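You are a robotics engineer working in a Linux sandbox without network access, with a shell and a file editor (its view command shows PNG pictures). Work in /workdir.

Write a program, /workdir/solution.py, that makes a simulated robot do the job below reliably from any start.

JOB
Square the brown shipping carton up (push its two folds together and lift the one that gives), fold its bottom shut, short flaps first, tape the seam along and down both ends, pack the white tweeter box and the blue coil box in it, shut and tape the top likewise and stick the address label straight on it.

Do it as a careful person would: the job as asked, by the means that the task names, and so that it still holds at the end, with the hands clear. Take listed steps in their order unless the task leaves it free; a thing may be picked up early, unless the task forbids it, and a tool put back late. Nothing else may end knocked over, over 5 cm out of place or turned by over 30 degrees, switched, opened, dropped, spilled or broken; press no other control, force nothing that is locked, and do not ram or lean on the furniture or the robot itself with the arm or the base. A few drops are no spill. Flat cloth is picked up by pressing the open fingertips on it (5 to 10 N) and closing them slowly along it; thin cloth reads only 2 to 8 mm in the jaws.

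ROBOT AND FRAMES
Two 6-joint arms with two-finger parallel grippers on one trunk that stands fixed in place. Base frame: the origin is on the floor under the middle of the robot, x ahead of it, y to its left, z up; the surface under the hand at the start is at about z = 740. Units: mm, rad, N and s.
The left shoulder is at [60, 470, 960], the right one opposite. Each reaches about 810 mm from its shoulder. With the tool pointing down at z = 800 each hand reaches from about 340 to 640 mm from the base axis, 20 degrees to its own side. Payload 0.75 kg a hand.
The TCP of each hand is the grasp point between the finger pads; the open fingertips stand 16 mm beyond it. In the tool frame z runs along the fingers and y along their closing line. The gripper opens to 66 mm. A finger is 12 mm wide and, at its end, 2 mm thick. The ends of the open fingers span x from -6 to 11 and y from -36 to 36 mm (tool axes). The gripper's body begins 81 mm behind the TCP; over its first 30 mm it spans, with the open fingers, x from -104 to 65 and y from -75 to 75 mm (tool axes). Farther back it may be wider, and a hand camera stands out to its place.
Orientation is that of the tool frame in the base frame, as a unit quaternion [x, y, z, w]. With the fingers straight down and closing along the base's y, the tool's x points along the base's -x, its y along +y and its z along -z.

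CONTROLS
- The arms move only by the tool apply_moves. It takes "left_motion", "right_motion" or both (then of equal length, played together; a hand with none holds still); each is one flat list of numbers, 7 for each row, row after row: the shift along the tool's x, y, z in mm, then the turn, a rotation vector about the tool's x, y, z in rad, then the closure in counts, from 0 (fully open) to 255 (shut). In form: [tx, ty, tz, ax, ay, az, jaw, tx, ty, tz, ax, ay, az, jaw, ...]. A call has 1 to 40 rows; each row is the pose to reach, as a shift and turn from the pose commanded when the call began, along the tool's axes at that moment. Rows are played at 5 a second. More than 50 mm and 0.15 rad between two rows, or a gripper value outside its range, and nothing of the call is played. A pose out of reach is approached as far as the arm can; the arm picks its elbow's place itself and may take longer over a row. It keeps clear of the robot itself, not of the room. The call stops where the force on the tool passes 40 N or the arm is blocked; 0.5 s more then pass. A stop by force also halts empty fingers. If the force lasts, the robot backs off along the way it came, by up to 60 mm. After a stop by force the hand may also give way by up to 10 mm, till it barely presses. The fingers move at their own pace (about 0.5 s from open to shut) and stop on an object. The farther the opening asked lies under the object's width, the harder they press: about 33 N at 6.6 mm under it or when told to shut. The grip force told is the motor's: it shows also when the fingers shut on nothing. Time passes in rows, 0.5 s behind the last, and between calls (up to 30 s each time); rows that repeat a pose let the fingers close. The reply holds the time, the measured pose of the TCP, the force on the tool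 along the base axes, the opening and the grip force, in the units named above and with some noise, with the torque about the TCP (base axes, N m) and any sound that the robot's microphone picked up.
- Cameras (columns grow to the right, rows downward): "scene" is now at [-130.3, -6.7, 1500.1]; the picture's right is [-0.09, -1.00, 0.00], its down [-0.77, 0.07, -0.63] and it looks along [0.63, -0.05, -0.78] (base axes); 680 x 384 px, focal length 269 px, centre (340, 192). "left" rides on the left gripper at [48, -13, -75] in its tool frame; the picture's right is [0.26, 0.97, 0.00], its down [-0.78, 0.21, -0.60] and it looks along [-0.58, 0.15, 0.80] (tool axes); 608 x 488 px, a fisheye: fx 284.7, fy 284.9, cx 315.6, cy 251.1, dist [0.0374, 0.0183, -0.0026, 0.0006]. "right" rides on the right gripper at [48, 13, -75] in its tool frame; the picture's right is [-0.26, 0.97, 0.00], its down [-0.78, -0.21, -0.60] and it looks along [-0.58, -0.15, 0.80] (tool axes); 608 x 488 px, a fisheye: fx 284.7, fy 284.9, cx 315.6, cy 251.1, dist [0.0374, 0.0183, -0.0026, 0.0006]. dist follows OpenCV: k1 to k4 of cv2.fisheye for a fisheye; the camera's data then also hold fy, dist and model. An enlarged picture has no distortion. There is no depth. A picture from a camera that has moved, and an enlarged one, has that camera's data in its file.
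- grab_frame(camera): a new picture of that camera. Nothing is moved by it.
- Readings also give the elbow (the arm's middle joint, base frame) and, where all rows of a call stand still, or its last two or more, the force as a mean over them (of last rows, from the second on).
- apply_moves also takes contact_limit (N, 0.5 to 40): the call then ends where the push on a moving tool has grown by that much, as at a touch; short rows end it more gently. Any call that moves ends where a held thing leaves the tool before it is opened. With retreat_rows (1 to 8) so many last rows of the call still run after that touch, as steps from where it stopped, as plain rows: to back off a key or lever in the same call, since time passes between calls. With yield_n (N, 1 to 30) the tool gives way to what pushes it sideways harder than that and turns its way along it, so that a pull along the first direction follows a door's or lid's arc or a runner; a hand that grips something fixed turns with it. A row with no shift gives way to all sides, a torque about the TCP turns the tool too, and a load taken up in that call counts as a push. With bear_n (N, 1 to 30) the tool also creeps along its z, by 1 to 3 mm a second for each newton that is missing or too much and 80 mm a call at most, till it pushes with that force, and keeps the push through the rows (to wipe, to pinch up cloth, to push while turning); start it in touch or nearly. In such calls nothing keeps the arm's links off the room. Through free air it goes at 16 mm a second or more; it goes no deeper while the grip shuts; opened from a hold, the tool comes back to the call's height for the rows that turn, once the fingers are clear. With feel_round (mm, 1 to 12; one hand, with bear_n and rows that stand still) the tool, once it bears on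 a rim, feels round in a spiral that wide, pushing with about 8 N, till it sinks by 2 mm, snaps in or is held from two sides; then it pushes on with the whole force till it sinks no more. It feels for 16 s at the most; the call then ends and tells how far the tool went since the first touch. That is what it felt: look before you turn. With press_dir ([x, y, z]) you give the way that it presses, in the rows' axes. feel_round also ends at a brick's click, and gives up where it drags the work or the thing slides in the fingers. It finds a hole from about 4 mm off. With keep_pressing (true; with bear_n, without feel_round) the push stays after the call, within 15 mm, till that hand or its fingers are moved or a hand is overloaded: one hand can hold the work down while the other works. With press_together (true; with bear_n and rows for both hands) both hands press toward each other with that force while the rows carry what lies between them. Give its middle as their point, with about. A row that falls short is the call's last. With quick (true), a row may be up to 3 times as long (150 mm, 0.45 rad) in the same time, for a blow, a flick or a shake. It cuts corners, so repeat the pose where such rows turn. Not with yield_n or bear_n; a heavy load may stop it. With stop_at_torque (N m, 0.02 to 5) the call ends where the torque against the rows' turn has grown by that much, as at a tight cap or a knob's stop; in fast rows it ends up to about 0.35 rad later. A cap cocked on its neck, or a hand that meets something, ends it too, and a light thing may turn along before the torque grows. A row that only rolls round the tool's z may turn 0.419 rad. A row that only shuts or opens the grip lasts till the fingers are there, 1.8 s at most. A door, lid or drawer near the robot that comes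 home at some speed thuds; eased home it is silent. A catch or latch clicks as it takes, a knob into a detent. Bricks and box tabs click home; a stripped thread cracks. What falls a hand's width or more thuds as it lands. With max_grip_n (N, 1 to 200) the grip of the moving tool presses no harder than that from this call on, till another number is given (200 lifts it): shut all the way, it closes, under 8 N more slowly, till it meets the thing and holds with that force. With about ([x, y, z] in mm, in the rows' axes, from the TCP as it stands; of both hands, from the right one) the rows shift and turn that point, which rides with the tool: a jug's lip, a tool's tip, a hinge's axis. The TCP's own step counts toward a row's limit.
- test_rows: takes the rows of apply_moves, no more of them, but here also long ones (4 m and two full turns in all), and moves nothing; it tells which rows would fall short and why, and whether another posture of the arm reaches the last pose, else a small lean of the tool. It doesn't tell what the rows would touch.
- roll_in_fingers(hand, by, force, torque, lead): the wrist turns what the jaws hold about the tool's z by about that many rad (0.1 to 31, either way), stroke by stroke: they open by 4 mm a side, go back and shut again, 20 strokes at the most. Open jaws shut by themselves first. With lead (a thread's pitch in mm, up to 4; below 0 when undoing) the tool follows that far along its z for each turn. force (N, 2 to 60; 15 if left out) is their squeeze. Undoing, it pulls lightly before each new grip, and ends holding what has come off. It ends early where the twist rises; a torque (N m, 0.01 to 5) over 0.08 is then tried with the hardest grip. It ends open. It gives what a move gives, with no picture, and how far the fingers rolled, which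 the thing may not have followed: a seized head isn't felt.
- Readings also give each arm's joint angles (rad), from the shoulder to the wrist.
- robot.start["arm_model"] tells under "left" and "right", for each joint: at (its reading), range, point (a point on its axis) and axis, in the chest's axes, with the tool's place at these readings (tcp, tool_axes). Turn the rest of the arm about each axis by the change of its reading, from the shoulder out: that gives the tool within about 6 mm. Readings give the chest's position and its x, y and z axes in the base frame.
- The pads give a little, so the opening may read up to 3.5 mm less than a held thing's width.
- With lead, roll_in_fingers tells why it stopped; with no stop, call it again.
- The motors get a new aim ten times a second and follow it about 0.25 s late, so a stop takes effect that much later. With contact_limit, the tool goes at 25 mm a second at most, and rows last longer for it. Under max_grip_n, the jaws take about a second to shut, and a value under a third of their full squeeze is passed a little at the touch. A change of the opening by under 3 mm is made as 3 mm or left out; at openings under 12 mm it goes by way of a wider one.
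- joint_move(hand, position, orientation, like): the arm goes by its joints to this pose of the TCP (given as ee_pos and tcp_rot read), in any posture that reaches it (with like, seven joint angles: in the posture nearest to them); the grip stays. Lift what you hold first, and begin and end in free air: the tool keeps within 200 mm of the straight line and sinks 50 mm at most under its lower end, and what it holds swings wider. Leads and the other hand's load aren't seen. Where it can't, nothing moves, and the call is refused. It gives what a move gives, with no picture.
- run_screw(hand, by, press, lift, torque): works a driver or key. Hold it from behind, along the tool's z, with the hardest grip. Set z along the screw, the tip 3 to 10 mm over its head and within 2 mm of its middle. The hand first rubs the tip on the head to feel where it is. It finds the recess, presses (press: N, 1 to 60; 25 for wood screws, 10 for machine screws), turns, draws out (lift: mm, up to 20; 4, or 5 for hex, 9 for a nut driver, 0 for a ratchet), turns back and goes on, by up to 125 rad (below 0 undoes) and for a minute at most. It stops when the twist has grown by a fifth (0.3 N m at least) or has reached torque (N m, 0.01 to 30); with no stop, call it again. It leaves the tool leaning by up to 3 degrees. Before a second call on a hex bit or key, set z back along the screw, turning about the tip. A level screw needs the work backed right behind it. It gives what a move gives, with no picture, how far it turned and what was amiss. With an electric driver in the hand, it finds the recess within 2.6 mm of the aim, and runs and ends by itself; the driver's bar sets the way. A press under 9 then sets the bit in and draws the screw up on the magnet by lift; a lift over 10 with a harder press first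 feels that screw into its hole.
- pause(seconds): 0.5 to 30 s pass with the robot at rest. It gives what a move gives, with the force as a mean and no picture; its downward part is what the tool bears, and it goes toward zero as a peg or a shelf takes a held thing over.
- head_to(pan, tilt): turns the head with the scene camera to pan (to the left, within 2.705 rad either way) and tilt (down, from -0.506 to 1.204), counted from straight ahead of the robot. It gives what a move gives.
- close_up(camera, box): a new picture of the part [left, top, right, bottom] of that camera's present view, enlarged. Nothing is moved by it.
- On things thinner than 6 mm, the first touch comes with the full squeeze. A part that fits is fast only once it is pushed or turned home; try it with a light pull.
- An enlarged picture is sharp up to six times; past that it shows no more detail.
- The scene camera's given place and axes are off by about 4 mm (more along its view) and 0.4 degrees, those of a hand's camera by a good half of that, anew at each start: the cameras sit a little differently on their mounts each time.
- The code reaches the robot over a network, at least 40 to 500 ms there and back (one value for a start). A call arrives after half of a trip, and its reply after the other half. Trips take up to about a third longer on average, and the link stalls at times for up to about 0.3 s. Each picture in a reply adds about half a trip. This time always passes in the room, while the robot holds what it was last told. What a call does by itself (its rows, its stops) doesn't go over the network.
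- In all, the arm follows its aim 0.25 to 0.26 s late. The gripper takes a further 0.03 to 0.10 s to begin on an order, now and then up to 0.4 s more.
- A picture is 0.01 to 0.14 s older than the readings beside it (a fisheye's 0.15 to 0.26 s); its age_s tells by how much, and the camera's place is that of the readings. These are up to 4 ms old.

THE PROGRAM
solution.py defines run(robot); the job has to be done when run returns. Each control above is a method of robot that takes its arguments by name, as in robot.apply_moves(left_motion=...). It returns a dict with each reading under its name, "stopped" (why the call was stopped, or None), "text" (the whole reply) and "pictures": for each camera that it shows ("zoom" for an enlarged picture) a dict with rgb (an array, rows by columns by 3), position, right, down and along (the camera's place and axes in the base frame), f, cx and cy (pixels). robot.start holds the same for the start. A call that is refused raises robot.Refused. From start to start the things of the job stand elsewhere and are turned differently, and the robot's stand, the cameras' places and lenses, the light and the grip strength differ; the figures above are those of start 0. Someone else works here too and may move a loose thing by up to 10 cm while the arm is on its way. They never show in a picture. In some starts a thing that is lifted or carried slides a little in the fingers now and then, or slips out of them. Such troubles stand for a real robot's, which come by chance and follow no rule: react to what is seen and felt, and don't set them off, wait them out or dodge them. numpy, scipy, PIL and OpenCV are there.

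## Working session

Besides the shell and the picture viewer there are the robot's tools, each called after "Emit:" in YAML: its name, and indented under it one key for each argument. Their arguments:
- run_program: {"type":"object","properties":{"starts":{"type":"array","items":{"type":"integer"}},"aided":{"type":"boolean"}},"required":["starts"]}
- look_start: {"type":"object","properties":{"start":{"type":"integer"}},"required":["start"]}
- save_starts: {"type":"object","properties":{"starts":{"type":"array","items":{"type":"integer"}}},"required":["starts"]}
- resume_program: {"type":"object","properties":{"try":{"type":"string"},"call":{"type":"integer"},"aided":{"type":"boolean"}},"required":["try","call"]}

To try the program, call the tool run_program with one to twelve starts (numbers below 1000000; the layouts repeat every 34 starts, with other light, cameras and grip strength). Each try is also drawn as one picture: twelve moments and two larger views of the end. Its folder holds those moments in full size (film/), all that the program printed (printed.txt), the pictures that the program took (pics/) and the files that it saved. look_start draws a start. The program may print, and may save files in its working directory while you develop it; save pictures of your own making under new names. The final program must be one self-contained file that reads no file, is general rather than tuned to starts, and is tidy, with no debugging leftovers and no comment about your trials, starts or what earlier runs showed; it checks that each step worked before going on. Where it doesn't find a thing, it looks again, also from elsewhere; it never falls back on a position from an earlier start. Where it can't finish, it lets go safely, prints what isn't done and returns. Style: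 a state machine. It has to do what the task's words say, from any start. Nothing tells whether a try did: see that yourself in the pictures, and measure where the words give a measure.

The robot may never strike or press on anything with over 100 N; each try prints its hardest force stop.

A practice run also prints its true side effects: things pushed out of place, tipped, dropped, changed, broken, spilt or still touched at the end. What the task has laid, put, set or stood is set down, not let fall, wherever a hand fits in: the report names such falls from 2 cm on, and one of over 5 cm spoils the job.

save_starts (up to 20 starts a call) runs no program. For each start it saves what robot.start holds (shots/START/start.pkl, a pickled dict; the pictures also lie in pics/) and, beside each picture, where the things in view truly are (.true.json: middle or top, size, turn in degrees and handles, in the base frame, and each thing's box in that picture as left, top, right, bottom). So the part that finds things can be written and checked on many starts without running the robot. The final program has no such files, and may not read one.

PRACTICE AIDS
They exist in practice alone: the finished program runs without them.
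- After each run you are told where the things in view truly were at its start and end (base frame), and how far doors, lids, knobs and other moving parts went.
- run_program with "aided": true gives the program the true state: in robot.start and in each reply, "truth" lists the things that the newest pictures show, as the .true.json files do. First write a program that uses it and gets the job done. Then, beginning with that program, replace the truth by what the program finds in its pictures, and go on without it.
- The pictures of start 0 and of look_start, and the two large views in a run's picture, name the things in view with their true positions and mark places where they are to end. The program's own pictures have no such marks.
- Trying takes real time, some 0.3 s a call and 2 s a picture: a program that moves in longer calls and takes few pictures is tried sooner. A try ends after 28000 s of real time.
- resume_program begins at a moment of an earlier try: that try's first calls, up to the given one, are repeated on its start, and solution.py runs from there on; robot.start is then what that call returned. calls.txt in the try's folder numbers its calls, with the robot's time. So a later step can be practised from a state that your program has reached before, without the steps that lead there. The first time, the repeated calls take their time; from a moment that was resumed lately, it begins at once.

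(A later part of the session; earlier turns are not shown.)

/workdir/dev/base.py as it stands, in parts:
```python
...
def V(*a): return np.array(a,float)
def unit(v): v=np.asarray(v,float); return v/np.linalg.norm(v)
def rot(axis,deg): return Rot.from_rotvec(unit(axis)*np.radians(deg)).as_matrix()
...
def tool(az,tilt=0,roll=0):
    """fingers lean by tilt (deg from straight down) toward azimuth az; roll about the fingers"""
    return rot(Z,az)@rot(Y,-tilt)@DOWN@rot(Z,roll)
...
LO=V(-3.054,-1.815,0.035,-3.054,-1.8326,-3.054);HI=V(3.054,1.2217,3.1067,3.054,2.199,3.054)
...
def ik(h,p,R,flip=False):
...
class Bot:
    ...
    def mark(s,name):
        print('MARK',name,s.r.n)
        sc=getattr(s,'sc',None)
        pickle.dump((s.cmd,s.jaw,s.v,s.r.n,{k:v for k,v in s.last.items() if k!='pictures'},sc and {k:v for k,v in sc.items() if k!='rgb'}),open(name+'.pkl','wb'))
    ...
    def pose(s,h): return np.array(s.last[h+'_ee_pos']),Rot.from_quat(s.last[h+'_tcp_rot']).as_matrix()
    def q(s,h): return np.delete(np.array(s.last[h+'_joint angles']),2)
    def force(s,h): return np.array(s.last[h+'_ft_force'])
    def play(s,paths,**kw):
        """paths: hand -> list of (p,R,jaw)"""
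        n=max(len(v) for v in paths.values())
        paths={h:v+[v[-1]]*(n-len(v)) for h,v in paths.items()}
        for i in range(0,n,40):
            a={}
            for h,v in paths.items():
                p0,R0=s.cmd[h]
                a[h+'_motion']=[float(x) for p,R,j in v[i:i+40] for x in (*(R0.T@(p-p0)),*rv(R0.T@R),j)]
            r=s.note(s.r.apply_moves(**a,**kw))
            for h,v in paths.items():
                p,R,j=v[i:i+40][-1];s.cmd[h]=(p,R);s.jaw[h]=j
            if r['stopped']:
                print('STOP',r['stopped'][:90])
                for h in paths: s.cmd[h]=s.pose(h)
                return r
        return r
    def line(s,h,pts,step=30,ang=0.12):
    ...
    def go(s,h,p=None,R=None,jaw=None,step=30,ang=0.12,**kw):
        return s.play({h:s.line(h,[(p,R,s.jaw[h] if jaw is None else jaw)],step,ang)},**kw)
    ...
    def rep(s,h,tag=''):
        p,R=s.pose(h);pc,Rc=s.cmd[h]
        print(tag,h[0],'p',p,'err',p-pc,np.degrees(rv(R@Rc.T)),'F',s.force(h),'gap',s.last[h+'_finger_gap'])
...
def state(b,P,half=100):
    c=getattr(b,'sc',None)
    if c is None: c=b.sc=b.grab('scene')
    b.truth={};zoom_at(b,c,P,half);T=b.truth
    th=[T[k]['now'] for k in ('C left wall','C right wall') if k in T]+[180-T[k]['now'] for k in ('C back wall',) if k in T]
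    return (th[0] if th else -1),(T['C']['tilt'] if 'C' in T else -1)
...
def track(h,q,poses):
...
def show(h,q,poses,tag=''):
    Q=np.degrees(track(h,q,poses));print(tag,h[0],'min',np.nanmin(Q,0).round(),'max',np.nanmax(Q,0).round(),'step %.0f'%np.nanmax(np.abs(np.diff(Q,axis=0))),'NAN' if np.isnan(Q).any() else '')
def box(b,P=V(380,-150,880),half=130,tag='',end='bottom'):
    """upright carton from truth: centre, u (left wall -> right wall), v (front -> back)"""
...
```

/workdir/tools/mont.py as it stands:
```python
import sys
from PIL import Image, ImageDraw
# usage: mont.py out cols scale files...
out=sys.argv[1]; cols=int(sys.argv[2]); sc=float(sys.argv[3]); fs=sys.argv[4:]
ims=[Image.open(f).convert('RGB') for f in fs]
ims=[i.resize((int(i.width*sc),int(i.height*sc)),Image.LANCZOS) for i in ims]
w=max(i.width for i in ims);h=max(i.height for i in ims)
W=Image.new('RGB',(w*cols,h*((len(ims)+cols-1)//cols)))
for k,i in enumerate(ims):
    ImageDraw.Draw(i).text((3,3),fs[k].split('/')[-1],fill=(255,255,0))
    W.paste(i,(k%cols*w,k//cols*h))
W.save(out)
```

```bash
cd /workdir && cat dev/e14.py && echo ------- && cat dev/e12.py && echo ------ && cat dev/e9.py && cat tools/mk.sh tools/last.sh
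```

```text
def run(robot):
    b=Bot(robot,'014_start27/up');L,R='left','right'
    u,c,yaw,D=[b.v[k] for k in ('u','c','yaw','D')];v=np.cross(Z,u)
    RR=b.cmd[R][1];off=V(0,-33,16);pl,RL=b.cmd[L]
    def arc(th,push=0,dz=0):
        t=np.radians(th);return D+150*np.cos(t)*u+Z*(150*np.sin(t)+dz)-u*push-RR@off
    def wait(t):
        for k in range(t//30): b.r.pause(seconds=30)
    def tube():
        s=state(b,V(400,-230,800),130);C=b.truth['C'];yaw=C['yaw'];u=rot(Z,yaw)@X;v=np.cross(Z,u);print('tube',s,C['centre'],yaw)
        return V(*C['centre'][:2],740),yaw,u,v
    b.go(R,arc(86,3,-4),step=5)
    b.play({L:b.line(L,[(pl-u*10+Z*8,RL),(pl-u*100+Z*120,RL),(pl-u*200+Z*250,RL)],step=15)})
    b.play({R:b.line(R,[(arc(a,3,-6),None) for a in (90,95,100,105,110,115,120,125,130,132)],step=10)})
    wait(90);tube()
    b.play({R:b.line(R,[(arc(a,3,12),None) for a in (128,120,110,100,95)]+[(arc(90,0,70),None)],step=10)})
    c,yaw,u,v=tube();b.mark('sq')
    Rp=tool(yaw+90,15);p=c-140*v+Z*156
    b.go(R,b.cmd[R][0]+Z*20,jaw=255)
    b.play({R:b.line(R,[(p+Z*60,Rp),(p,Rp),(p+v*62,Rp),(p+v*40+Z*90,Rp,0)],step=15)})
    c,yaw,u,v=tube()
    Rg=tool(yaw+90,50,90);g=c+u*45-v*88+Z*152-Rg[:,2]*16
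    path=b.line(R,[(g-v*55+Z*60,Rg),(g-v*55,Rg),(g,Rg)],step=15);show(R,b.q(R),path)
    b.play({R:path});b.rep(R)
    g=g+Z*22-v*4;b.go(R,g,jaw=255,step=5);b.rep(R);tube()
    b.v=dict(u=u,v=v,yaw=yaw);b.mark('pinch')
    g2=V(450,-195,1065);Rz=rot(Z,-88-yaw)
    path=[(g+(g2-g)*V(k/16,k/16,min(1,k/10)),rot(u,-50*max(0,k-3)/13)@Rg,255) for k in range(1,17)];show(R,b.q(R),path)
    b.play({R:path});box(b)
    b.play({R:b.line(R,[(g2,Rz@rot(u,-58)@Rg),(g2-Z*60,None)],step=10)});box(b)
    for k in range(8):
        b.go(R,b.cmd[R][0]-Z*8,step=4);cen,W=box(b);print(b.pose(R)[0],b.force(R))
        if cen[2]<868: break
    b.mark('stood')
-------
def run(robot):
    b=Bot(robot,'017_start27/sq30');L,R='left','right'
    def tube():
        state(b,V(400,-230,800),130);C=b.truth['C'];yaw=C['yaw'];u=rot(Z,yaw)@X;v=np.cross(Z,u)
        return V(*C['centre'][:2],740),yaw,u,v
    c,yaw,u,v=tube()
    Rp=tool(yaw+90,15);p=c-140*v+Z*156
    b.go(R,b.cmd[R][0]+Z*60,jaw=255)
    b.play({R:b.line(R,[(p+Z*60,Rp),(p,Rp),(p+v*75,Rp),(p+v*50+Z*90,Rp,0)],step=15)})
    c,yaw,u,v=tube();print(c,yaw)
    Rg=tool(yaw+90,50,-90);g=c-v*88+Z*152-Rg[:,2]*16
    path=b.line(R,[(g-v*60+Z*60,Rg),(g-v*60,Rg)],step=15);show(R,b.q(R),path)
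    b.play({R:path});b.rep(R);snap(b,c,130)
    b.go(R,g,step=15);b.rep(R);snap(b,c,130)
    b.go(R,g+Z*25,jaw=255,step=5);b.rep(R);snap(b,c,130)
    b.v=dict(u=u,v=v,yaw=yaw);b.mark('pinch')
    g=g+Z*25;g2=V(440,-220,1010)
    path=[(g+(g2-g)*k/14,rot(u,-50*k/14)@Rg,255) for k in range(1,15)];show(R,b.q(R),path)
    b.play({R:path});b.rep(R);snap(b,c+Z*100,150)
    b.go(R,V(440,-220,965),step=10);b.rep(R);snap(b,c+Z*100,150)
    b.go(R,jaw=150);b.go(R,V(440,-220,1050),step=15);snap(b,c+Z*100,150)
    b.mark('stood')
------
def run(robot):
    b=Bot(robot);L,R='left','right'
    b.head(-0.35,0.85)
    state(b,V(400,-300,750))
    C=b.truth['C'];yaw=C['yaw'];u=rot(Z,yaw)@X;v=np.cross(Z,u);c=V(*C['centre'][:2],740)
    A=c-110*u;B=c+260*u
    RL=tool(yaw,35,90)
    RR=rot(v,14)@tool(yaw+90);off=V(0,-33,16)
    pl=A-7*u-16*RL[:,2]+Z*2
    pr=B+10*u-RR@off
    b.jm(R,pr+Z*100,RR);b.jm(L,pl+Z*140,RL)
    b.play({L:b.line(L,[(pl+Z*60,RL,255),(pl+Z*20,RL)]),R:b.line(R,[(pr+Z*60,RR,0),(pr+Z*20,RR)])})
    for dz in (6,1,-2):
        b.play({L:b.line(L,[(pl+Z*dz,RL)],step=4),R:b.line(R,[(pr+Z*dz,RR)],step=4)})
    z0=tip(b,R,off)[2]
    for k in range(8):
        e=z0+7-tip(b,R,off)[2]
        if e<0.7: break
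        b.go(R,b.cmd[R][0]+Z*e)
    p0=b.cmd[R][0]
    for push,lift in ((34,0),(36,24),(42,24),(48,24)):
        r=b.play({R:b.line(R,[(p0-u*push+Z*lift,None)],step=5)})
        th,tl=state(b,c+70*u)
        print(push,'F %.0f th %.0f/%d'%(b.force(R)@u,th,tl),end='|')
        if th>7: break
    print()
    t=tip(b,R,off);D=t-u*147;D[2]=743
    def arc(th,push=0,dz=0):
        t=np.radians(th);return D+150*np.cos(t)*u+Z*(150*np.sin(t)+dz)-u*push-RR@off
    for a,push in ((25,14),(45,8),(65,5),(86,3)):
        b.play({R:b.line(R,[(arc(a-10,push),None),(arc(a,push),None)],step=10)})
        print(a,state(b,c+70*u+Z*50),b.force(R),b.force(L))
    b.v=dict(u=u,c=c,yaw=yaw,D=D);b.mark('up')
    b.go(R,arc(86,3,-28),step=5);print(state(b,c+70*u+Z*50),b.force(R))
    b.play({L:b.line(L,[(pl-u*10+Z*8,RL),(pl-u*100+Z*120,RL),(pl-u*200+Z*250,RL)],step=15)});print(state(b,c+70*u+Z*50),b.force(R))
    for seq in ((95,105,115),(125,135),(120,105,92)):
        b.play({R:b.line(R,[(arc(a,0,-28),None) for a in seq],step=10)})
        print(seq,state(b,c+Z*50),b.force(R),b.truth['C']['centre'])
    b.go(R,b.cmd[R][0]+Z*80,step=8);print(state(b,c+Z*50))
    b.r.pause(seconds=20);print(state(b,c+Z*50))
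    b.mark('sq')
#!/bin/bash
cd /workdir; cat dev/base.py "$@" > solution.py; python3 -m py_compile solution.py
#!/bin/bash
# montage of last n pictures of latest run: last.sh n cols scale [pattern]
cd /workdir; d=$(ls -d runs/* | tail -1); echo $d; python3 tools/mont.py scratch/m.png ${2:-3} ${3:-0.7} $(ls $d/pics/*${4}*.png | grep -v 000_ | tail -${1:-9})
```

View /workdir/start0/pics/000_scene.png

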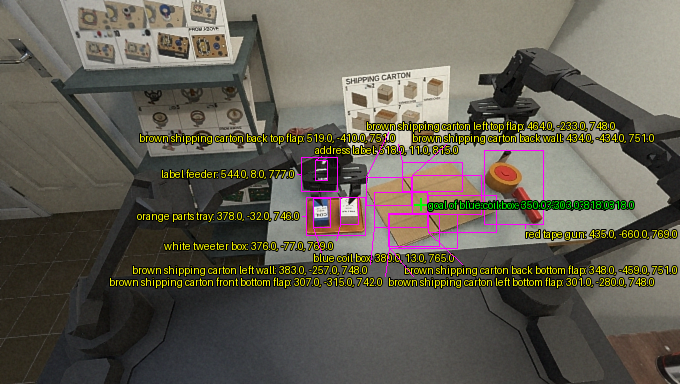

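```bash
cd /workdir && ls runs/003_start0/pics runs/004_start0/pics runs/008_start0/pics runs/009_start0/pics scratch; cat shots/27/pics/000_scene.true.json | python3 -c "
import json,sys
for t in json.load(sys.stdin): print(t)
" | cut -c1-400
```

```text
runs/003_start0/pics:
000_left.json
000_left.png
000_right.json
000_right.png
000_scene.json
000_scene.png
001_zoom.json
001_zoom.png
002_zoom.json
002_zoom.png
003_zoom.json
003_zoom.png
004_zoom.json
004_zoom.png
005_zoom.json
005_zoom.png
006_zoom.json
006_zoom.png
007_zoom.json
007_zoom.png
008_zoom.json
008_zoom.png
009_zoom.json
009_zoom.png

runs/004_start0/pics:
000_left.json
000_left.png
000_right.json
000_right.png
000_scene.json
000_scene.png
002_right.json
002_right.png
004_right.json
004_right.png
005_zoom.json
005_zoom.png
008_right.json
008_right.png
009_zoom.json
009_zoom.png
012_right.json
012_right.png
013_zoom.json
013_zoom.png
019_right.json
019_right.png
020_zoom.json
020_zoom.png
022_scene.json
022_scene.png
023_zoom.json
023_zoom.png

runs/008_start0/pics:
000_left.json
000_left.png
000_right.json
000_right.png
000_scene.json
000_scene.png
005_right.json
005_right.png
007_right.json
007_right.png
010_right.json
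010_right.png
013_scene.json
013_scene.png
014_zoom.json
014_zoom.png
015_right.json
015_right.png
017_zoom.json
017_zoom.png
018_right.json
018_right.png
021_zoom.json
021_zoom.png
022_right.json
022_right.png

runs/009_start0/pics:
023_right.json
023_right.png
025_zoom.json
025_zoom.png
027_zoom.json
027_zoom.png
030_zoom.json
030_zoom.png
032_zoom.json
032_zoom.png
034_zoom.json
034_zoom.png
036_zoom.json
036_zoom.png
039_zoom.json
039_zoom.png
041_zoom.json
041_zoom.png
043_zoom.json
043_zoom.png
046_zoom.json
046_zoom.png
048_zoom.json
048_zoom.png

scratch:
m.png
time_s
things
```

```bash
cd /workdir && python3 tools/mont.py scratch/m.png 3 0.9 runs/003_start0/pics/00[1-9]_zoom.png; python3 -c "
import json
d=json.load(open('shots/27/pics/000_scene.true.json'))
print(type(d))
L=d if isinstance(d,list) else d.get('things') or list(d.values())[0]
for t in L: print(json.dumps(t)[:420])
"
```

```text
<class 'dict'>
{"name": "brown shipping carton", "centre": [383.0, -249.0, 742.0], "size": [220.0, 101.0, 4.0], "yaw": -73.0, "tilt": 0, "foot_top_z": [740.0, 743.0]}
{"name": "white tweeter box", "centre": [339.0, 22.0, 769.0], "size": [56.0, 75.0, 48.0], "yaw": 93.0, "tilt": 0, "foot_top_z": [745.0, 793.0], "box": [338, 190, 357, 218]}
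{"name": "brown shipping carton inside", "top": [340.0, -262.0, 818.0], "size": [208.0, 138.0], "yaw": -73.0}
{"name": "blue coil box", "centre": [330.0, 111.0, 765.0], "size": [50.0, 85.0, 40.0], "yaw": 97.0, "tilt": 0, "foot_top_z": [745.0, 785.0], "box": [311, 190, 327, 220]}
{"name": "address label", "centre": [507.0, 14.0, 815.0], "size": [76.0, 114.0, 0.0], "yaw": -123.0, "tilt": 0, "foot_top_z": [814.0, 816.0], "box": [334, 141, 365, 170]}
{"name": "orange parts tray", "centre": [335.0, 66.0, 746.0], "size": [190.0, 140.0, 13.0], "yaw": 95.0, "tilt": 0, "foot_top_z": [740.0, 753.0], "box": [303, 189, 364, 228]}
{"name": "label feeder", "centre": [529.0, -1.0, 777.0], "size": [120.0, 118.0, 75.0], "yaw": -123.0, "tilt": 0, "foot_top_z": [740.0, 815.0], "box": [335, 139, 381, 181]}
{"name": "brown shipping carton back wall", "centre": [427.0, -392.0, 751.0], "moves": "turns", "axis": [-0.95, -0.3, 0.0], "pivot": [460.0, -497.0, 749.0], "now": 178.0, "shut_open": [90.0, 0.0], "box": [435, 175, 510, 212]}
{"name": "brown shipping carton back top flap", "centre": [512.0, -365.0, 751.0], "handles": [[541.0, -356.0, 751.0]], "moves": "turns", "axis": [-0.3, 0.95, 0.0], "pivot": [476.0, -376.0, 751.0], "now": 0.0, "shut_open": [90.0, 0.0], "box": [427, 159, 492, 186]}
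{"name": "brown shipping carton back bottom flap", "centre": [343.0, -418.0, 751.0], "handles": [[325.0, -461.0, 751.0]], "moves": "turns", "axis": [0.3, -0.95, 0.0], "pivot": [379.0, -407.0, 751.0], "now": 0.0, "shut_open": [90.0, 0.0], "box": [449, 198, 523, 232]}
{"name": "brown shipping carton left top flap", "centre": [453.0, -190.0, 748.0], "handles": [[481.0, -181.0, 748.0]], "moves": "turns", "axis": [-0.3, 0.95, -0.03], "pivot": [417.0, -201.0, 748.0], "now": 0.0, "shut_open": [90.0, 0.0], "box": [387, 171, 434, 196]}
{"name": "brown shipping carton left wall", "centre": [372.0, -215.0, 748.0], "moves": "turns", "axis": [-0.95, -0.3, 0.0], "pivot": [394.0, -287.0, 749.0], "now": 2.0, "shut_open": [90.0, 0.0], "box": [393, 187, 448, 221]}
{"name": "brown shipping carton front top flap", "centre": [467.0, -222.0, 742.0], "handles": [[496.0, -213.0, 742.0]], "moves": "turns", "axis": [0.3, -0.95, 0.0], "pivot": [431.0, -233.0, 742.0], "now": 0.0, "shut_open": [90.0, 0.0]}
{"name": "brown shipping carton front bottom flap", "centre": [298.0, -275.0, 742.0], "handles": [[259.0, -250.0, 742.0]], "moves": "turns", "axis": [-0.3, 0.95, 0.0], "pivot": [334.0, -264.0, 742.0], "now": 0.0, "shut_open": [90.0, 0.0], "box": [405, 212, 479, 244]}
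{"name": "red tape gun", "centre": [460.0, -595.0, 769.0], "size": [307.0, 125.0, 58.0], "yaw": 10.0, "tilt": 0, "foot_top_z": [740.0, 798.0], "handles": [[371.0, -628.0, 769.0]], "box": [506, 145, 571, 227]}
{"name": "brown shipping carton left bottom flap", "centre": [291.0, -241.0, 748.0], "handles": [[270.0, -272.0, 749.0]], "moves": "turns", "axis": [0.3, -0.95, 0.03], "pivot": [327.0, -229.0, 748.0], "now": 0.0, "shut_open": [90.0, 0.0], "box": [404, 210, 458, 242]}
```

View /workdir/scratch/m.png

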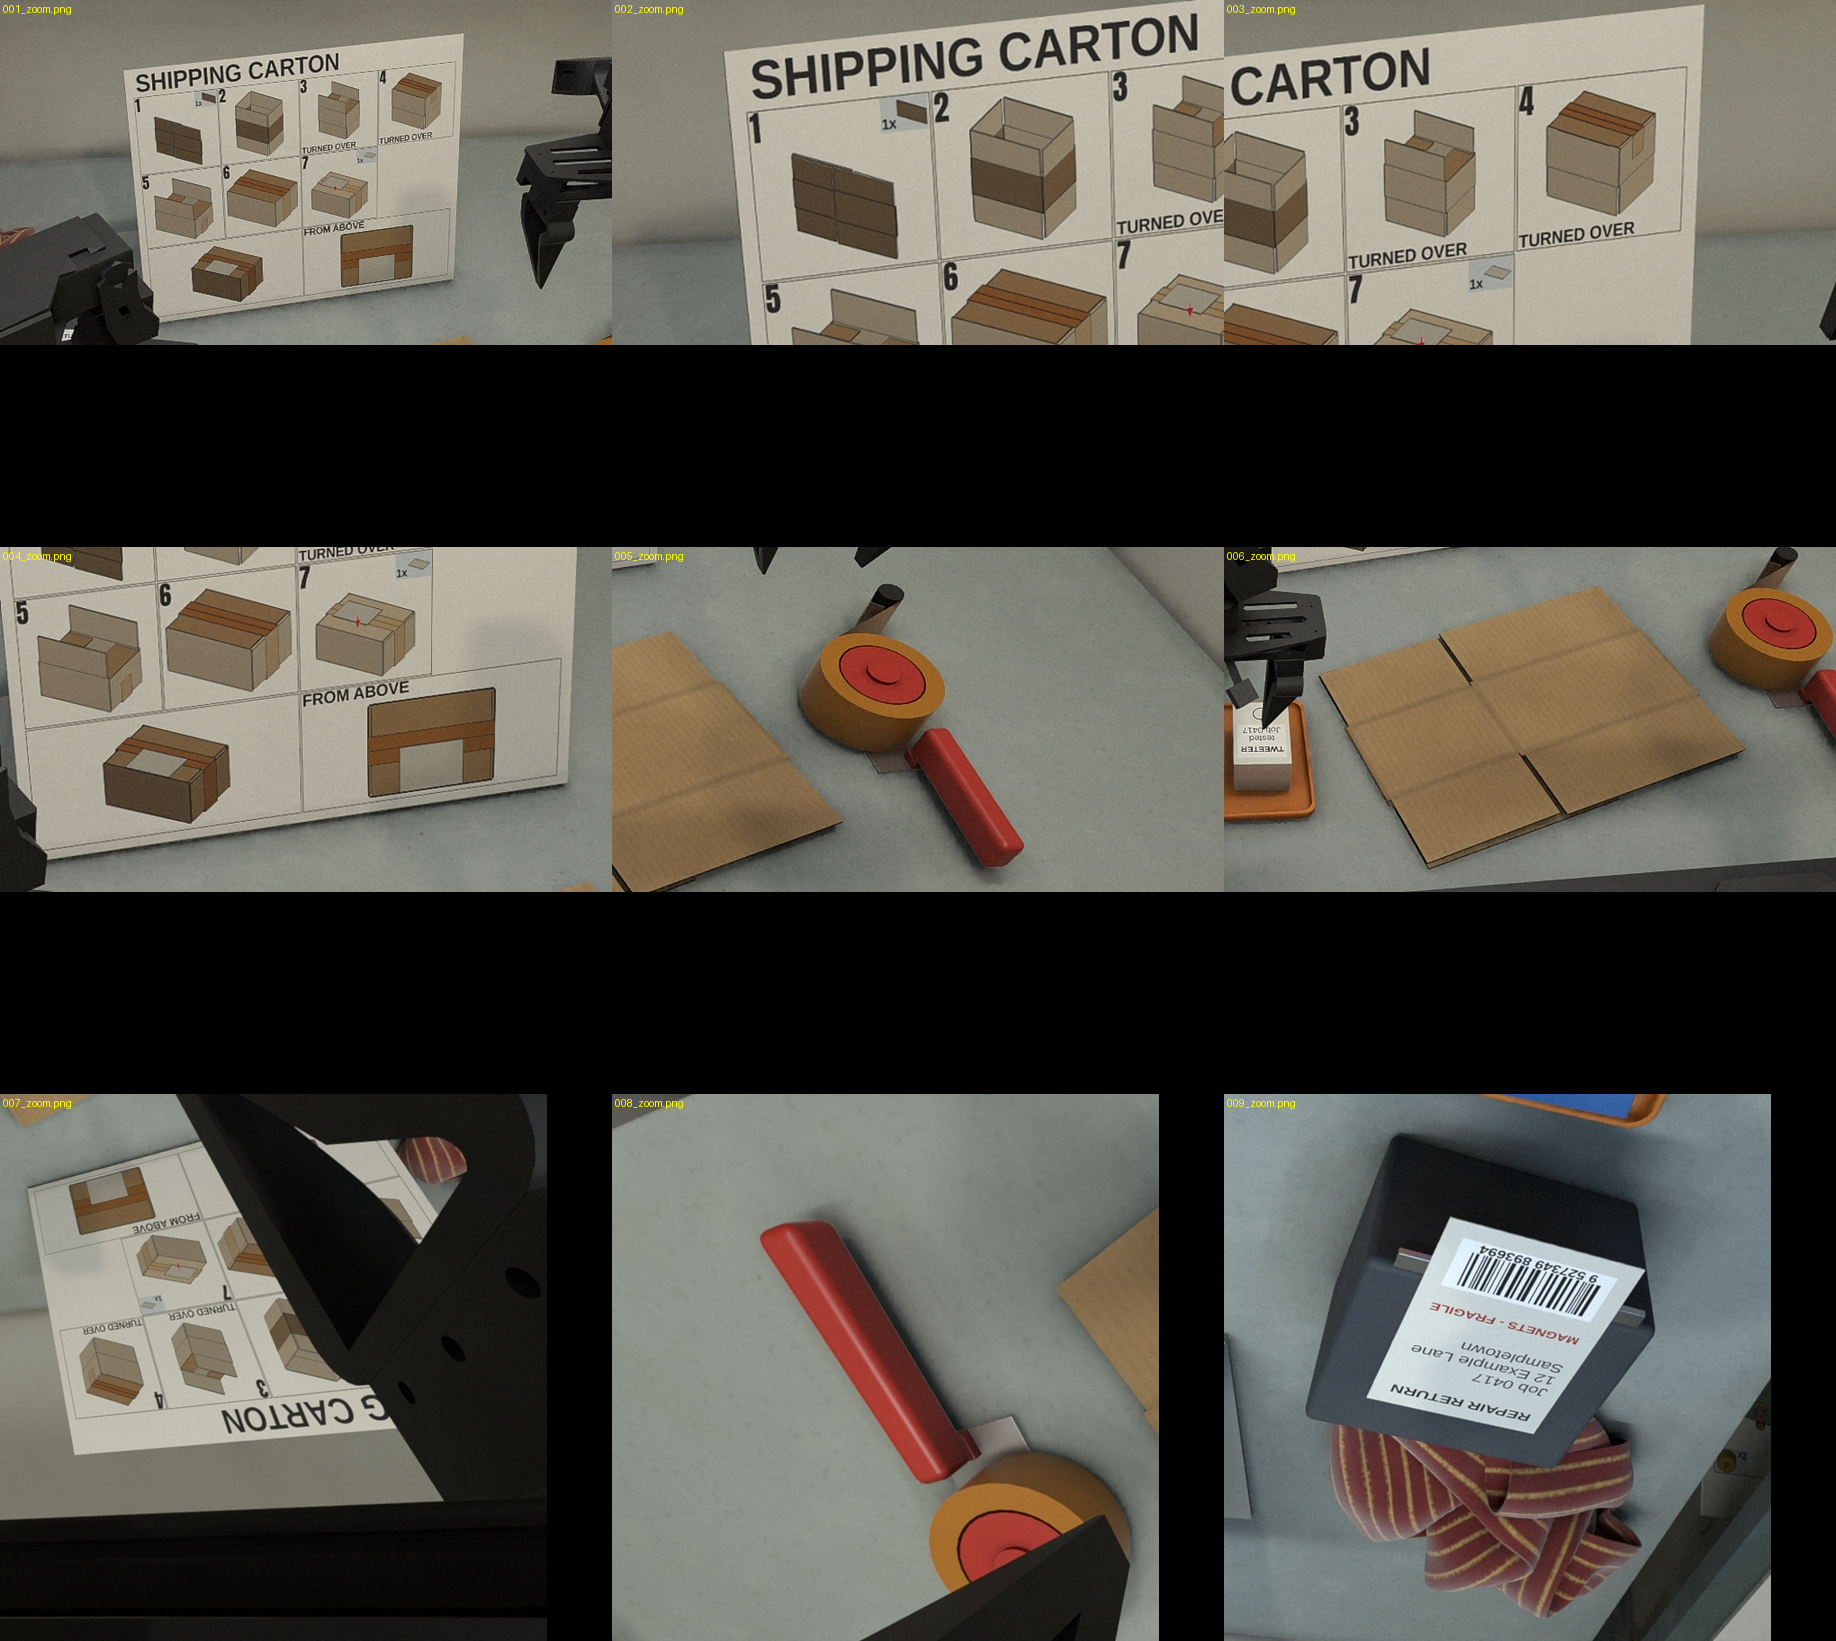

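```bash
cd /workdir
python3 - <<'E'
s=open('/workdir/dev/base.py').read()
s=s.replace("""        for i in range(0,n,40):
            a={}""","""        for h,v in paths.items():
            Q=track(h,s.q(h),v)
            if np.isnan(Q).any() or (Q<LO).any() or (Q>HI).any(): show(h,s.q(h),v,'WARN')
        for i in range(0,n,40):
            a={}""")
open('/workdir/dev/base.py','w').write(s)
E
cat > dev/e15.py <<'E'
def run(robot):
    b=Bot(robot,'026_start27/sq');L,R='left','right'
    def tube():
        s=state(b,V(400,-230,800),130);C=b.truth['C'];yaw=C['yaw'];u=rot(Z,yaw)@X;v=np.cross(Z,u);print('tube',s,C['centre'],yaw)
        return V(*C['centre'][:2],740),yaw,u,v
    c,yaw,u,v=tube()
    Rp=tool(yaw+90,15);p=c-140*v+Z*156
    b.go(R,b.cmd[R][0]+Z*20,jaw=255)
    b.play({R:b.line(R,[(p+Z*60,Rp),(p,Rp),(p+v*62,Rp),(p+v*40+Z*90,Rp,0)],step=15)})
    c,yaw,u,v=tube()
    Rg=tool(yaw+90,50,-90);g=c-v*88+Z*152-Rg[:,2]*16
    b.play({R:b.line(R,[(g-v*55+Z*60,Rg),(g-v*55,Rg),(g,Rg)],step=15)});b.rep(R)
    g=g+Z*22-v*4;b.go(R,g,jaw=255,step=5);b.rep(R);tube()
    b.v=dict(u=u,v=v,yaw=yaw);b.mark('pinch')
    g2=V(450,-195,1065);Rz=rot(Z,-90-yaw)
    path=[(g+(g2-g)*V(k/16,k/16,min(1,k/10)),rot(u,-50*max(0,k-3)/13)@Rg,255) for k in range(1,17)]
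    b.play({R:path});box(b)
    b.play({R:b.line(R,[(g2,Rz@rot(u,-58)@Rg),(g2-Z*60,None)],step=10)});box(b)
    for k in range(8):
        b.go(R,b.cmd[R][0]-Z*8,step=4);cen,W=box(b);print(b.pose(R)[0],b.force(R))
        if cen[2]<868: break
    b.go(R,None,Rz@rot(u,-50)@Rg);box(b)
    b.go(R,jaw=100);b.go(R,b.cmd[R][0]+Z*70,step=15);box(b)
    b.mark('stood')
E
tools/mk.sh dev/e15.py
```

```text
(no output)
```

Emit:
resume_program:
  try: "026_start27"
  call: 34
  aided: true

```text
start 27: the program ran to its end; ended at 167 s after 26 calls; force stops 0; side effects: none; picture: runs/027_start27/film.png
truly, at the start (base frame, mm): brown shipping carton middle [383.0, -249.0, 742.0], turned -73.0 degrees; white tweeter box middle [339.0, 22.0, 769.0], turned 93.0 degrees; brown shipping carton inside top [340.0, -262.0, 818.0], turned -73.0 degrees; blue coil box middle [330.0, 111.0, 765.0], turned 97.0 degrees; address label middle [507.0, 14.0, 815.0], turned -123.0 degrees; orange parts tray middle [335.0, 66.0, 746.0], turned 95.0 degrees; label feeder middle [529.0, -1.0, 777.0], turned -123.0 degrees; brown shipping carton back wall middle [427.0, -392.0, 751.0], turned to 178.0 degrees (shut 90.0, open 0.0); brown shipping carton back top flap middle [512.0, -365.0, 751.0], turned to 0.0 degrees (shut 90.0, open 0.0); brown shipping carton back bottom flap middle [343.0, -418.0, 751.0], turned to 0.0 degrees (shut 90.0, open 0.0); brown shipping carton left top flap middle [453.0, -190.0, 748.0], turned to 0.0 degrees (shut 90.0, open 0.0); brown shipping carton left wall middle [372.0, -215.0, 748.0], turned to 2.0 degrees (shut 90.0, open 0.0); brown shipping carton front top flap middle [467.0, -222.0, 742.0], turned to 0.0 degrees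 (shut 90.0, open 0.0); brown shipping carton front bottom flap middle [298.0, -275.0, 742.0], turned to 0.0 degrees (shut 90.0, open 0.0); red tape gun middle [460.0, -595.0, 769.0], turned 10.0 degrees; brown shipping carton left bottom flap middle [291.0, -241.0, 748.0], turned to 0.0 degrees (shut 90.0, open 0.0)
truly, at the end (base frame, mm): brown shipping carton middle [302.0, -212.0, 866.0], turned -89.0 degrees; white tweeter box middle [335.0, 41.0, 769.0], turned 77.0 degrees; brown shipping carton inside top [379.0, -211.0, 911.0], turned -89.0 degrees; blue coil box middle [330.0, 111.0, 765.0], turned 97.0 degrees; address label middle [507.0, 14.0, 815.0], turned -123.0 degrees; brown shipping carton back bottom flap middle [458.0, -220.0, 955.0], turned to -4.1 degrees (shut 90.0, open 0.0); brown shipping carton left bottom flap middle [377.0, -104.0, 951.0], turned to -0.0 degrees (shut 90.0, open 0.0); brown shipping carton back wall middle [455.0, -220.0, 866.0], turned to 93.8 degrees (shut 90.0, open 0.0); brown shipping carton front bottom flap middle [302.0, -212.0, 955.0], turned to 0.0 degrees (shut 90.0, open 0.0); brown shipping carton right bottom flap middle [380.0, -328.0, 951.0], turned to 0.0 degrees (shut 90.0, open 0.0); brown shipping carton left wall middle [377.0, -104.0, 866.0], turned to 86.2 degrees (shut 90.0, open 0.0); brown shipping carton right wall middle [380.0, -328.0, 866.0], turned to 86.2 degrees (shut 90.0, open 0.0); brown shipping carton back top flap middle [455.0, -220.0, 778.0], turned to -0.0 degrees (shut 90.0, open 0.0); orange parts tray middle [335.0, 67.0, 746.0], turned 95.0 degrees; brown shipping carton left top flap middle [377.0, -104.0, 782.0], turned to -0.0 degrees (shut 90.0, open 0.0); brown shipping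 carton right top flap middle [380.0, -328.0, 782.0], turned to 0.0 degrees (shut 90.0, open 0.0)
truly, parts that move: brown shipping carton back wall turns from 90 (shut) to 0 (open) degrees: 178 at the start, 45 to 178 on the way, 93.8 at the end; brown shipping carton back top flap turns from 90 (shut) to 0 (open) degrees: 0 at the start, 0 to 10.2 on the way, -0 at the end; brown shipping carton back bottom flap turns from 90 (shut) to 0 (open) degrees: 0 at the start, -23.7 to 4.1 on the way, -4.1 at the end; brown shipping carton left top flap turns from 90 (shut) to 0 (open) degrees: 0 at the start, 0 to 0 on the way, -0 at the end; brown shipping carton left wall turns from 90 (shut) to 0 (open) degrees: 2 at the start, 2 to 135 on the way, 86.2 at the end; brown shipping carton front top flap turns from 90 (shut) to 0 (open) degrees: 0 at the start, 0 to 1.4 on the way, 1.4 at the end; brown shipping carton front bottom flap turns from 90 (shut) to 0 (open) degrees: 0 at the start, 0 to 0.1 on the way, 0 at the end; brown shipping carton left bottom flap turns from 90 (shut) to 0 (open) degrees: 0 at the start, 0 to 0 on the way, -0 at the end
tube (92.7, 0) [381.0, -248.0, 742.0] -72.0
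tube (86.0, 0) [429.0, -235.0, 742.0] -70.0
 r p [ 330.3 -273.6  897.7] err [-4.5 -4.3 -4.6] [-0.5  0.3 -0.2] F [-9.7 -7.5  1.3] gap 66.0
 r p [ 333.2 -274.4  921.5] err [ 2.2 -3.7 -2.8] [-0.2  0.2 -0.9] F [ 0.5 -0.3 -2.3] gap 7.8
tube (85.3, 0) [430.0, -233.0, 742.0] -70.0
MARK pinch 41
BOX  [ 396.5 -230.   924. ] yaw -70.0 tilt 77 th [86.7] bb=-12 
BOX  [ 366.5 -210.5  872. ] yaw -90.0 tilt 89 th [86.7] bb=-8 
BOX  [ 365.  -211.5  870. ] yaw -90.0 tilt 90 th [86.6] bb=-8 
[ 451.  -195.5  986.6] [20.2 13.3 12.1]
BOX  [ 366.  -212.5  869. ] yaw -89.0 tilt 90 th [86.3] bb=-7 
[ 451.4 -197.4  986. ] [17.6  8.7 17. ]
BOX  [ 368.  -213.5  868. ] yaw -89.0 tilt 90 th [86.3] bb=-7 
[ 452.9 -199.   985.4] [16.4  6.5 22.1]
BOX  [ 369.  -214.5  868. ] yaw -89.0 tilt 90 th [86.3] bb=-7 bt=2 
[ 453.4 -200.5  984.7] [14.1  3.3 26.3]
BOX  [ 372. -216.  867.] yaw -89.0 tilt 91 th [86.3] bb=-6 bt=3 
[ 456.7 -203.1  983.4] [15.5  1.5 32.2]
BOX  [ 383.5 -215.5  867. ] yaw -89.0 tilt 92 th [86.3] bb=4 bt=10 
BOX  [ 378.5 -216.   866. ] yaw -89.0 tilt 90 th [86.2] bb=-4 
MARK stood 60
```

```bash
cd /workdir && cat >> dev/base.py <<'E'
def frame(b,tag=''):
    cen,W=box(b,tag=tag)
    u=unit((W['r']-W['l'])*V(1,1,0)) if 'r' in W and 'l' in W else rot(Z,b.truth['C']['yaw'])@X
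    return cen,u,np.cross(Z,u)
def azim(d): return np.degrees(np.arctan2(d[1],d[0]))
E
cat > dev/e16.py <<'E'
def run(robot):
    b=Bot(robot,'027_start27/stood');L,R='left','right'
    def short(sg,roll):
        c,u,v=frame(b);n=-sg*u;H=V(*c[:2],913.5)-n*110
        R0=tool(azim(-n),45,roll);side=-R0[:,0]
        R1=rot(np.cross(side,Z),15)@tool(azim(-n),0,roll)
        def P(a,z,Rr): return (H+n*a+Z*(z+4)+side*22-Rr[:,2]*16,Rr,255)
        b.go(R,V(*b.cmd[R][0][:2],1070))
        b.play({R:b.line(R,[P(-15,130,R0),P(-15,92,R0)])});b.rep(R)
        for seq in ([P(-12,68,R0)],[P(5,52,R0)],[P(25,38,R0),P(37,22,R0)],[P(38,10,R1),P(38,0,R1)],[P(30,-26,R1)]):
            b.play({R:b.line(R,seq,step=6)});box(b)
        b.rep(R);b.r.pause(seconds=30);box(b)
        b.play({R:b.line(R,[P(38,10,R1),P(38,110,R1)],step=15)});box(b)
    short(-1,90);b.mark('s1')
    short(1,-90);b.mark('s2')
E
cat > scratch/t.py <<'E'
exec(open('/workdir/dev/base.py').read())
for az,y in ((90,-104),(-90,-328)):
  for roll in (90,-90):
    print(az,roll,np.degrees(ik('right',V(380,y,1000),tool(az,45,roll))),np.degrees(ik('right',V(380,y,1000),tool(az,0,roll))))
E
python3 scratch/t.py; tools/mk.sh dev/e16.py
```

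```text
90 90 [ 35.1   9.8 100.5  48.   51.2  10. ] [48.8 26.3 64.3  0.  89.4 48.8]
90 -90 [  35.1    9.8  100.5   48.    51.2 -170. ] [  48.8   26.3   64.3    0.    89.4 -131.2]
-90 90 [  41.5   16.3   91.2  -33.   103.6 -137.3] [  23.9   -0.6  102.3    0.    78.3 -156.1]
-90 -90 [ 41.5  16.3  91.2 -33.  103.6  42.7] [ 23.9  -0.6 102.3   0.   78.3  23.9]
```

Emit:
resume_program:
  try: "027_start27"
  call: 60
  aided: true

```text
start 27: the program ran to its end; ended at 265 s after 34 calls; force stops 0; side effects: none; picture: runs/028_start27/film.png
truly, at the start (base frame, mm): brown shipping carton middle [383.0, -249.0, 742.0], turned -73.0 degrees; white tweeter box middle [339.0, 22.0, 769.0], turned 93.0 degrees; brown shipping carton inside top [340.0, -262.0, 818.0], turned -73.0 degrees; blue coil box middle [330.0, 111.0, 765.0], turned 97.0 degrees; address label middle [507.0, 14.0, 815.0], turned -123.0 degrees; orange parts tray middle [335.0, 66.0, 746.0], turned 95.0 degrees; label feeder middle [529.0, -1.0, 777.0], turned -123.0 degrees; brown shipping carton back wall middle [427.0, -392.0, 751.0], turned to 178.0 degrees (shut 90.0, open 0.0); brown shipping carton back top flap middle [512.0, -365.0, 751.0], turned to 0.0 degrees (shut 90.0, open 0.0); brown shipping carton back bottom flap middle [343.0, -418.0, 751.0], turned to 0.0 degrees (shut 90.0, open 0.0); brown shipping carton left top flap middle [453.0, -190.0, 748.0], turned to 0.0 degrees (shut 90.0, open 0.0); brown shipping carton left wall middle [372.0, -215.0, 748.0], turned to 2.0 degrees (shut 90.0, open 0.0); brown shipping carton front top flap middle [467.0, -222.0, 742.0], turned to 0.0 degrees (shut 90.0, open 0.0); brown shipping carton front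 bottom flap middle [298.0, -275.0, 742.0], turned to 0.0 degrees (shut 90.0, open 0.0); red tape gun middle [460.0, -595.0, 769.0], turned 10.0 degrees; brown shipping carton left bottom flap middle [291.0, -241.0, 748.0], turned to 0.0 degrees (shut 90.0, open 0.0)
truly, at the end (base frame, mm): brown shipping carton middle [298.0, -209.0, 866.0], turned -93.0 degrees; white tweeter box middle [335.0, 41.0, 769.0], turned 77.0 degrees; brown shipping carton inside top [374.0, -213.0, 911.0], turned -93.0 degrees; blue coil box middle [330.0, 111.0, 765.0], turned 97.0 degrees; address label middle [507.0, 14.0, 815.0], turned -123.0 degrees; brown shipping carton right bottom flap middle [371.0, -292.0, 924.0], turned to 74.3 degrees (shut 90.0, open 0.0); brown shipping carton back bottom flap middle [453.0, -225.0, 955.0], turned to -4.1 degrees (shut 90.0, open 0.0); brown shipping carton front bottom flap middle [297.0, -209.0, 955.0], turned to -0.7 degrees (shut 90.0, open 0.0); brown shipping carton right wall middle [368.0, -328.0, 866.0], turned to 87.4 degrees (shut 90.0, open 0.0); brown shipping carton left bottom flap middle [377.0, -143.0, 919.0], turned to 81.6 degrees (shut 90.0, open 0.0); brown shipping carton back wall middle [451.0, -224.0, 866.0], turned to 92.6 degrees (shut 90.0, open 0.0); brown shipping carton left wall middle [381.0, -105.0, 866.0], turned to 87.4 degrees (shut 90.0, open 0.0); brown shipping carton right top flap middle [368.0, -328.0, 782.0], turned to -0.0 degrees (shut 90.0, open 0.0); orange parts tray middle [335.0, 67.0, 746.0], turned 95.0 degrees; brown shipping carton back top flap middle [450.0, -224.0, 778.0], turned to 0.6 degrees (shut 90.0, open 0.0); brown shipping carton front top flap middle [299.0, -209.0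, 778.0], turned to 1.3 degrees (shut 90.0, open 0.0)
truly, parts that move: brown shipping carton back wall turns from 90 (shut) to 0 (open) degrees: 178 at the start, 87.3 to 178 on the way, 92.6 at the end; brown shipping carton back top flap turns from 90 (shut) to 0 (open) degrees: 0 at the start, 0 to 10.2 on the way, 0.6 at the end; brown shipping carton back bottom flap turns from 90 (shut) to 0 (open) degrees: 0 at the start, -23.7 to 4.1 on the way, -4.1 at the end; brown shipping carton left top flap turns from 90 (shut) to 0 (open) degrees: 0 at the start, 0 to 0 on the way, 0 at the end; brown shipping carton left wall turns from 90 (shut) to 0 (open) degrees: 2 at the start, 2 to 92.7 on the way, 87.4 at the end; brown shipping carton front top flap turns from 90 (shut) to 0 (open) degrees: 0 at the start, -0.6 to 2.3 on the way, 1.3 at the end; brown shipping carton front bottom flap turns from 90 (shut) to 0 (open) degrees: 0 at the start, -0.7 to 0.1 on the way, -0.7 at the end; brown shipping carton left bottom flap turns from 90 (shut) to 0 (open) degrees: 0 at the start, -0.6 to 135.1 on the way, 81.6 at the end
BOX  [ 378.5 -216.   866. ] yaw -89.0 tilt 90 th [86.2] bb=-4 
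 r p [ 400.5 -103.5 1012.5] err [ 1.5 -1.5 -8.3] [-1.   0.9 -0. ] F [9.5 5.3 5.1] gap 0.0
BOX  [ 379.  -215.5  867. ] yaw -89.0 tilt 90 th [86.2] bb=-4 
BOX  [ 380. -216.  866.] yaw -89.0 tilt 90 th [86.2] bb=-4 lb=7 
BOX  [ 380.  -218.5  866. ] yaw -90.0 tilt 90 th [87.0] bb=-4 bt=2 lb=63 
BOX  [ 379.5 -216.   867. ] yaw -91.0 tilt 90 th [87.4] bb=-4 bt=3 lb=88 
BOX  [ 380.  -211.5  870. ] yaw -92.0 tilt 90 th [87.4] bb=-4 bt=4 lb=128 
 r p [ 395.8 -136.1  910.4] err [ 0.5 -0.3  3.4] [ 0.1 -0.1 -0.3] F [3.1 2.6 9.5] gap 0.0
BOX  [ 379.  -214.5  868. ] yaw -92.0 tilt 90 th [87.4] bb=-4 bt=3 lb=135 
BOX  [ 377.5 -211.   866. ] yaw -92.0 tilt 90 th [87.4] bb=-4 lb=82 
MARK s1 77
BOX  [ 377.5 -211.   866. ] yaw -92.0 tilt 90 th [87.4] bb=-4 lb=82 
 r p [ 395.  -323.7 1021.7] err [-0.4  1.7  0.9] [0.1 0.1 0.2] F [2.5 3.4 6.7] gap 0.0
BOX  [ 377.5 -211.   866. ] yaw -92.0 tilt 90 th [87.4] bb=-4 bt=2 lb=82 
BOX  [ 376.5 -227.   878. ] yaw -92.0 tilt 90 th [87.4] bb=-4 bt=2 lb=82 rb=33 
BOX  [ 374.5 -220.   873. ] yaw -92.0 tilt 90 th [87.3] bb=-4 ft=2 lb=82 rb=70 
BOX  [ 376.5 -212.   866. ] yaw -92.0 tilt 90 th [87.4] bb=-4 lb=82 rb=92 
BOX  [ 376.5 -212.   867. ] yaw -92.0 tilt 90 th [87.4] bb=-4 lb=82 rb=118 
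 r p [ 392.9 -287.8  910.7] err [0.4 3.8 3.7] [ 0.3 -0.2  0.5] F [2.6 5.2 9.3] gap 0.0
BOX  [ 376.5 -212.5  866. ] yaw -92.0 tilt 90 th [87.4] bb=-4 lb=82 rb=124 
BOX  [ 374.5 -216.5  866. ] yaw -93.0 tilt 90 th [87.4] bb=-4 lb=82 rb=74 
MARK s2 94
```

```bash
cd /workdir
cat > dev/e17.py <<'E'
def run(robot):
    b=Bot(robot,'028_start27/s2');L,R='left','right'
    def long(sg,roll,tilt):
        c,u,v=frame(b);n=-sg*v;H=V(*c[:2],917.5)-n*76
        R0=tool(azim(-n),tilt,roll);R1=tool(azim(-n),10,roll)
        def P(a,z,Rr): return (H+n*a+Z*(z+2)-Rr[:,2]*16,Rr,255)
        b.go(R,V(*b.cmd[R][0][:2],1070))
        b.play({R:b.line(R,[P(-15,130,R0),P(-12,92,R0)])});b.rep(R)
        for seq in ([P(-6,66,R0)],[P(12,50,R0)],[P(30,36,R0),P(42,22,R0)],[P(50,10,R1)],[P(52,-2,R1)]):
            b.play({R:b.line(R,seq,step=6)});box(b)
        b.rep(R);b.r.pause(seconds=30);b.r.pause(seconds=30);box(b)
        b.play({R:b.line(R,[P(50,20,R1),P(50,110,R1)],step=15)});box(b)
    long(1,0,50);b.mark('l1')
    long(-1,-90,35);b.mark('l2')
E
cat > scratch/t.py <<'E'
exec(open('/workdir/dev/base.py').read())
for az,x in ((0,450),(180,300)):
  for roll in (0,90,-90,180):
    print(az,roll,np.degrees(ik('right',V(x,-216,1000),tool(az,35,roll))),np.degrees(ik('right',V(x,-216,1000),tool(az,0,roll))))
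E
python3 scratch/t.py; tools/mk.sh dev/e17.py
```

```text
0 0 [ 42.7   5.5 101.8 -30.6  49.7  58. ] [33.1 21.6 71.7  0.  86.7 33.1]
0 90 [ 42.7   5.5 101.8 -30.6  49.7 148. ] [ 33.1  21.6  71.7   0.   86.7 123.1]
0 -90 [ 42.7   5.5 101.8 -30.6  49.7 -32. ] [ 33.1  21.6  71.7   0.   86.7 -56.9]
0 180 [  42.7    5.5  101.8  -30.6   49.7 -122. ] [  33.1   21.6   71.7    0.    86.7 -146.9]
180 0 [  35.6   16.8   86.    20.3  105.9 -143.8] [  46.6   -0.7  102.5    0.    78.3 -133.4]
180 90 [ 35.6  16.8  86.   20.3 105.9 -53.8] [ 46.6  -0.7 102.5   0.   78.3 -43.4]
180 -90 [ 35.6  16.8  86.   20.3 105.9 126.2] [ 46.6  -0.7 102.5   0.   78.3 136.6]
180 180 [ 35.6  16.8  86.   20.3 105.9  36.2] [ 46.6  -0.7 102.5   0.   78.3  46.6]
```

```bash
cd /workdir && sed -i 's/long(-1,-90,35)/long(-1,90,35)/' dev/e17.py && tools/mk.sh dev/e17.py
```

```text
(no output)
```

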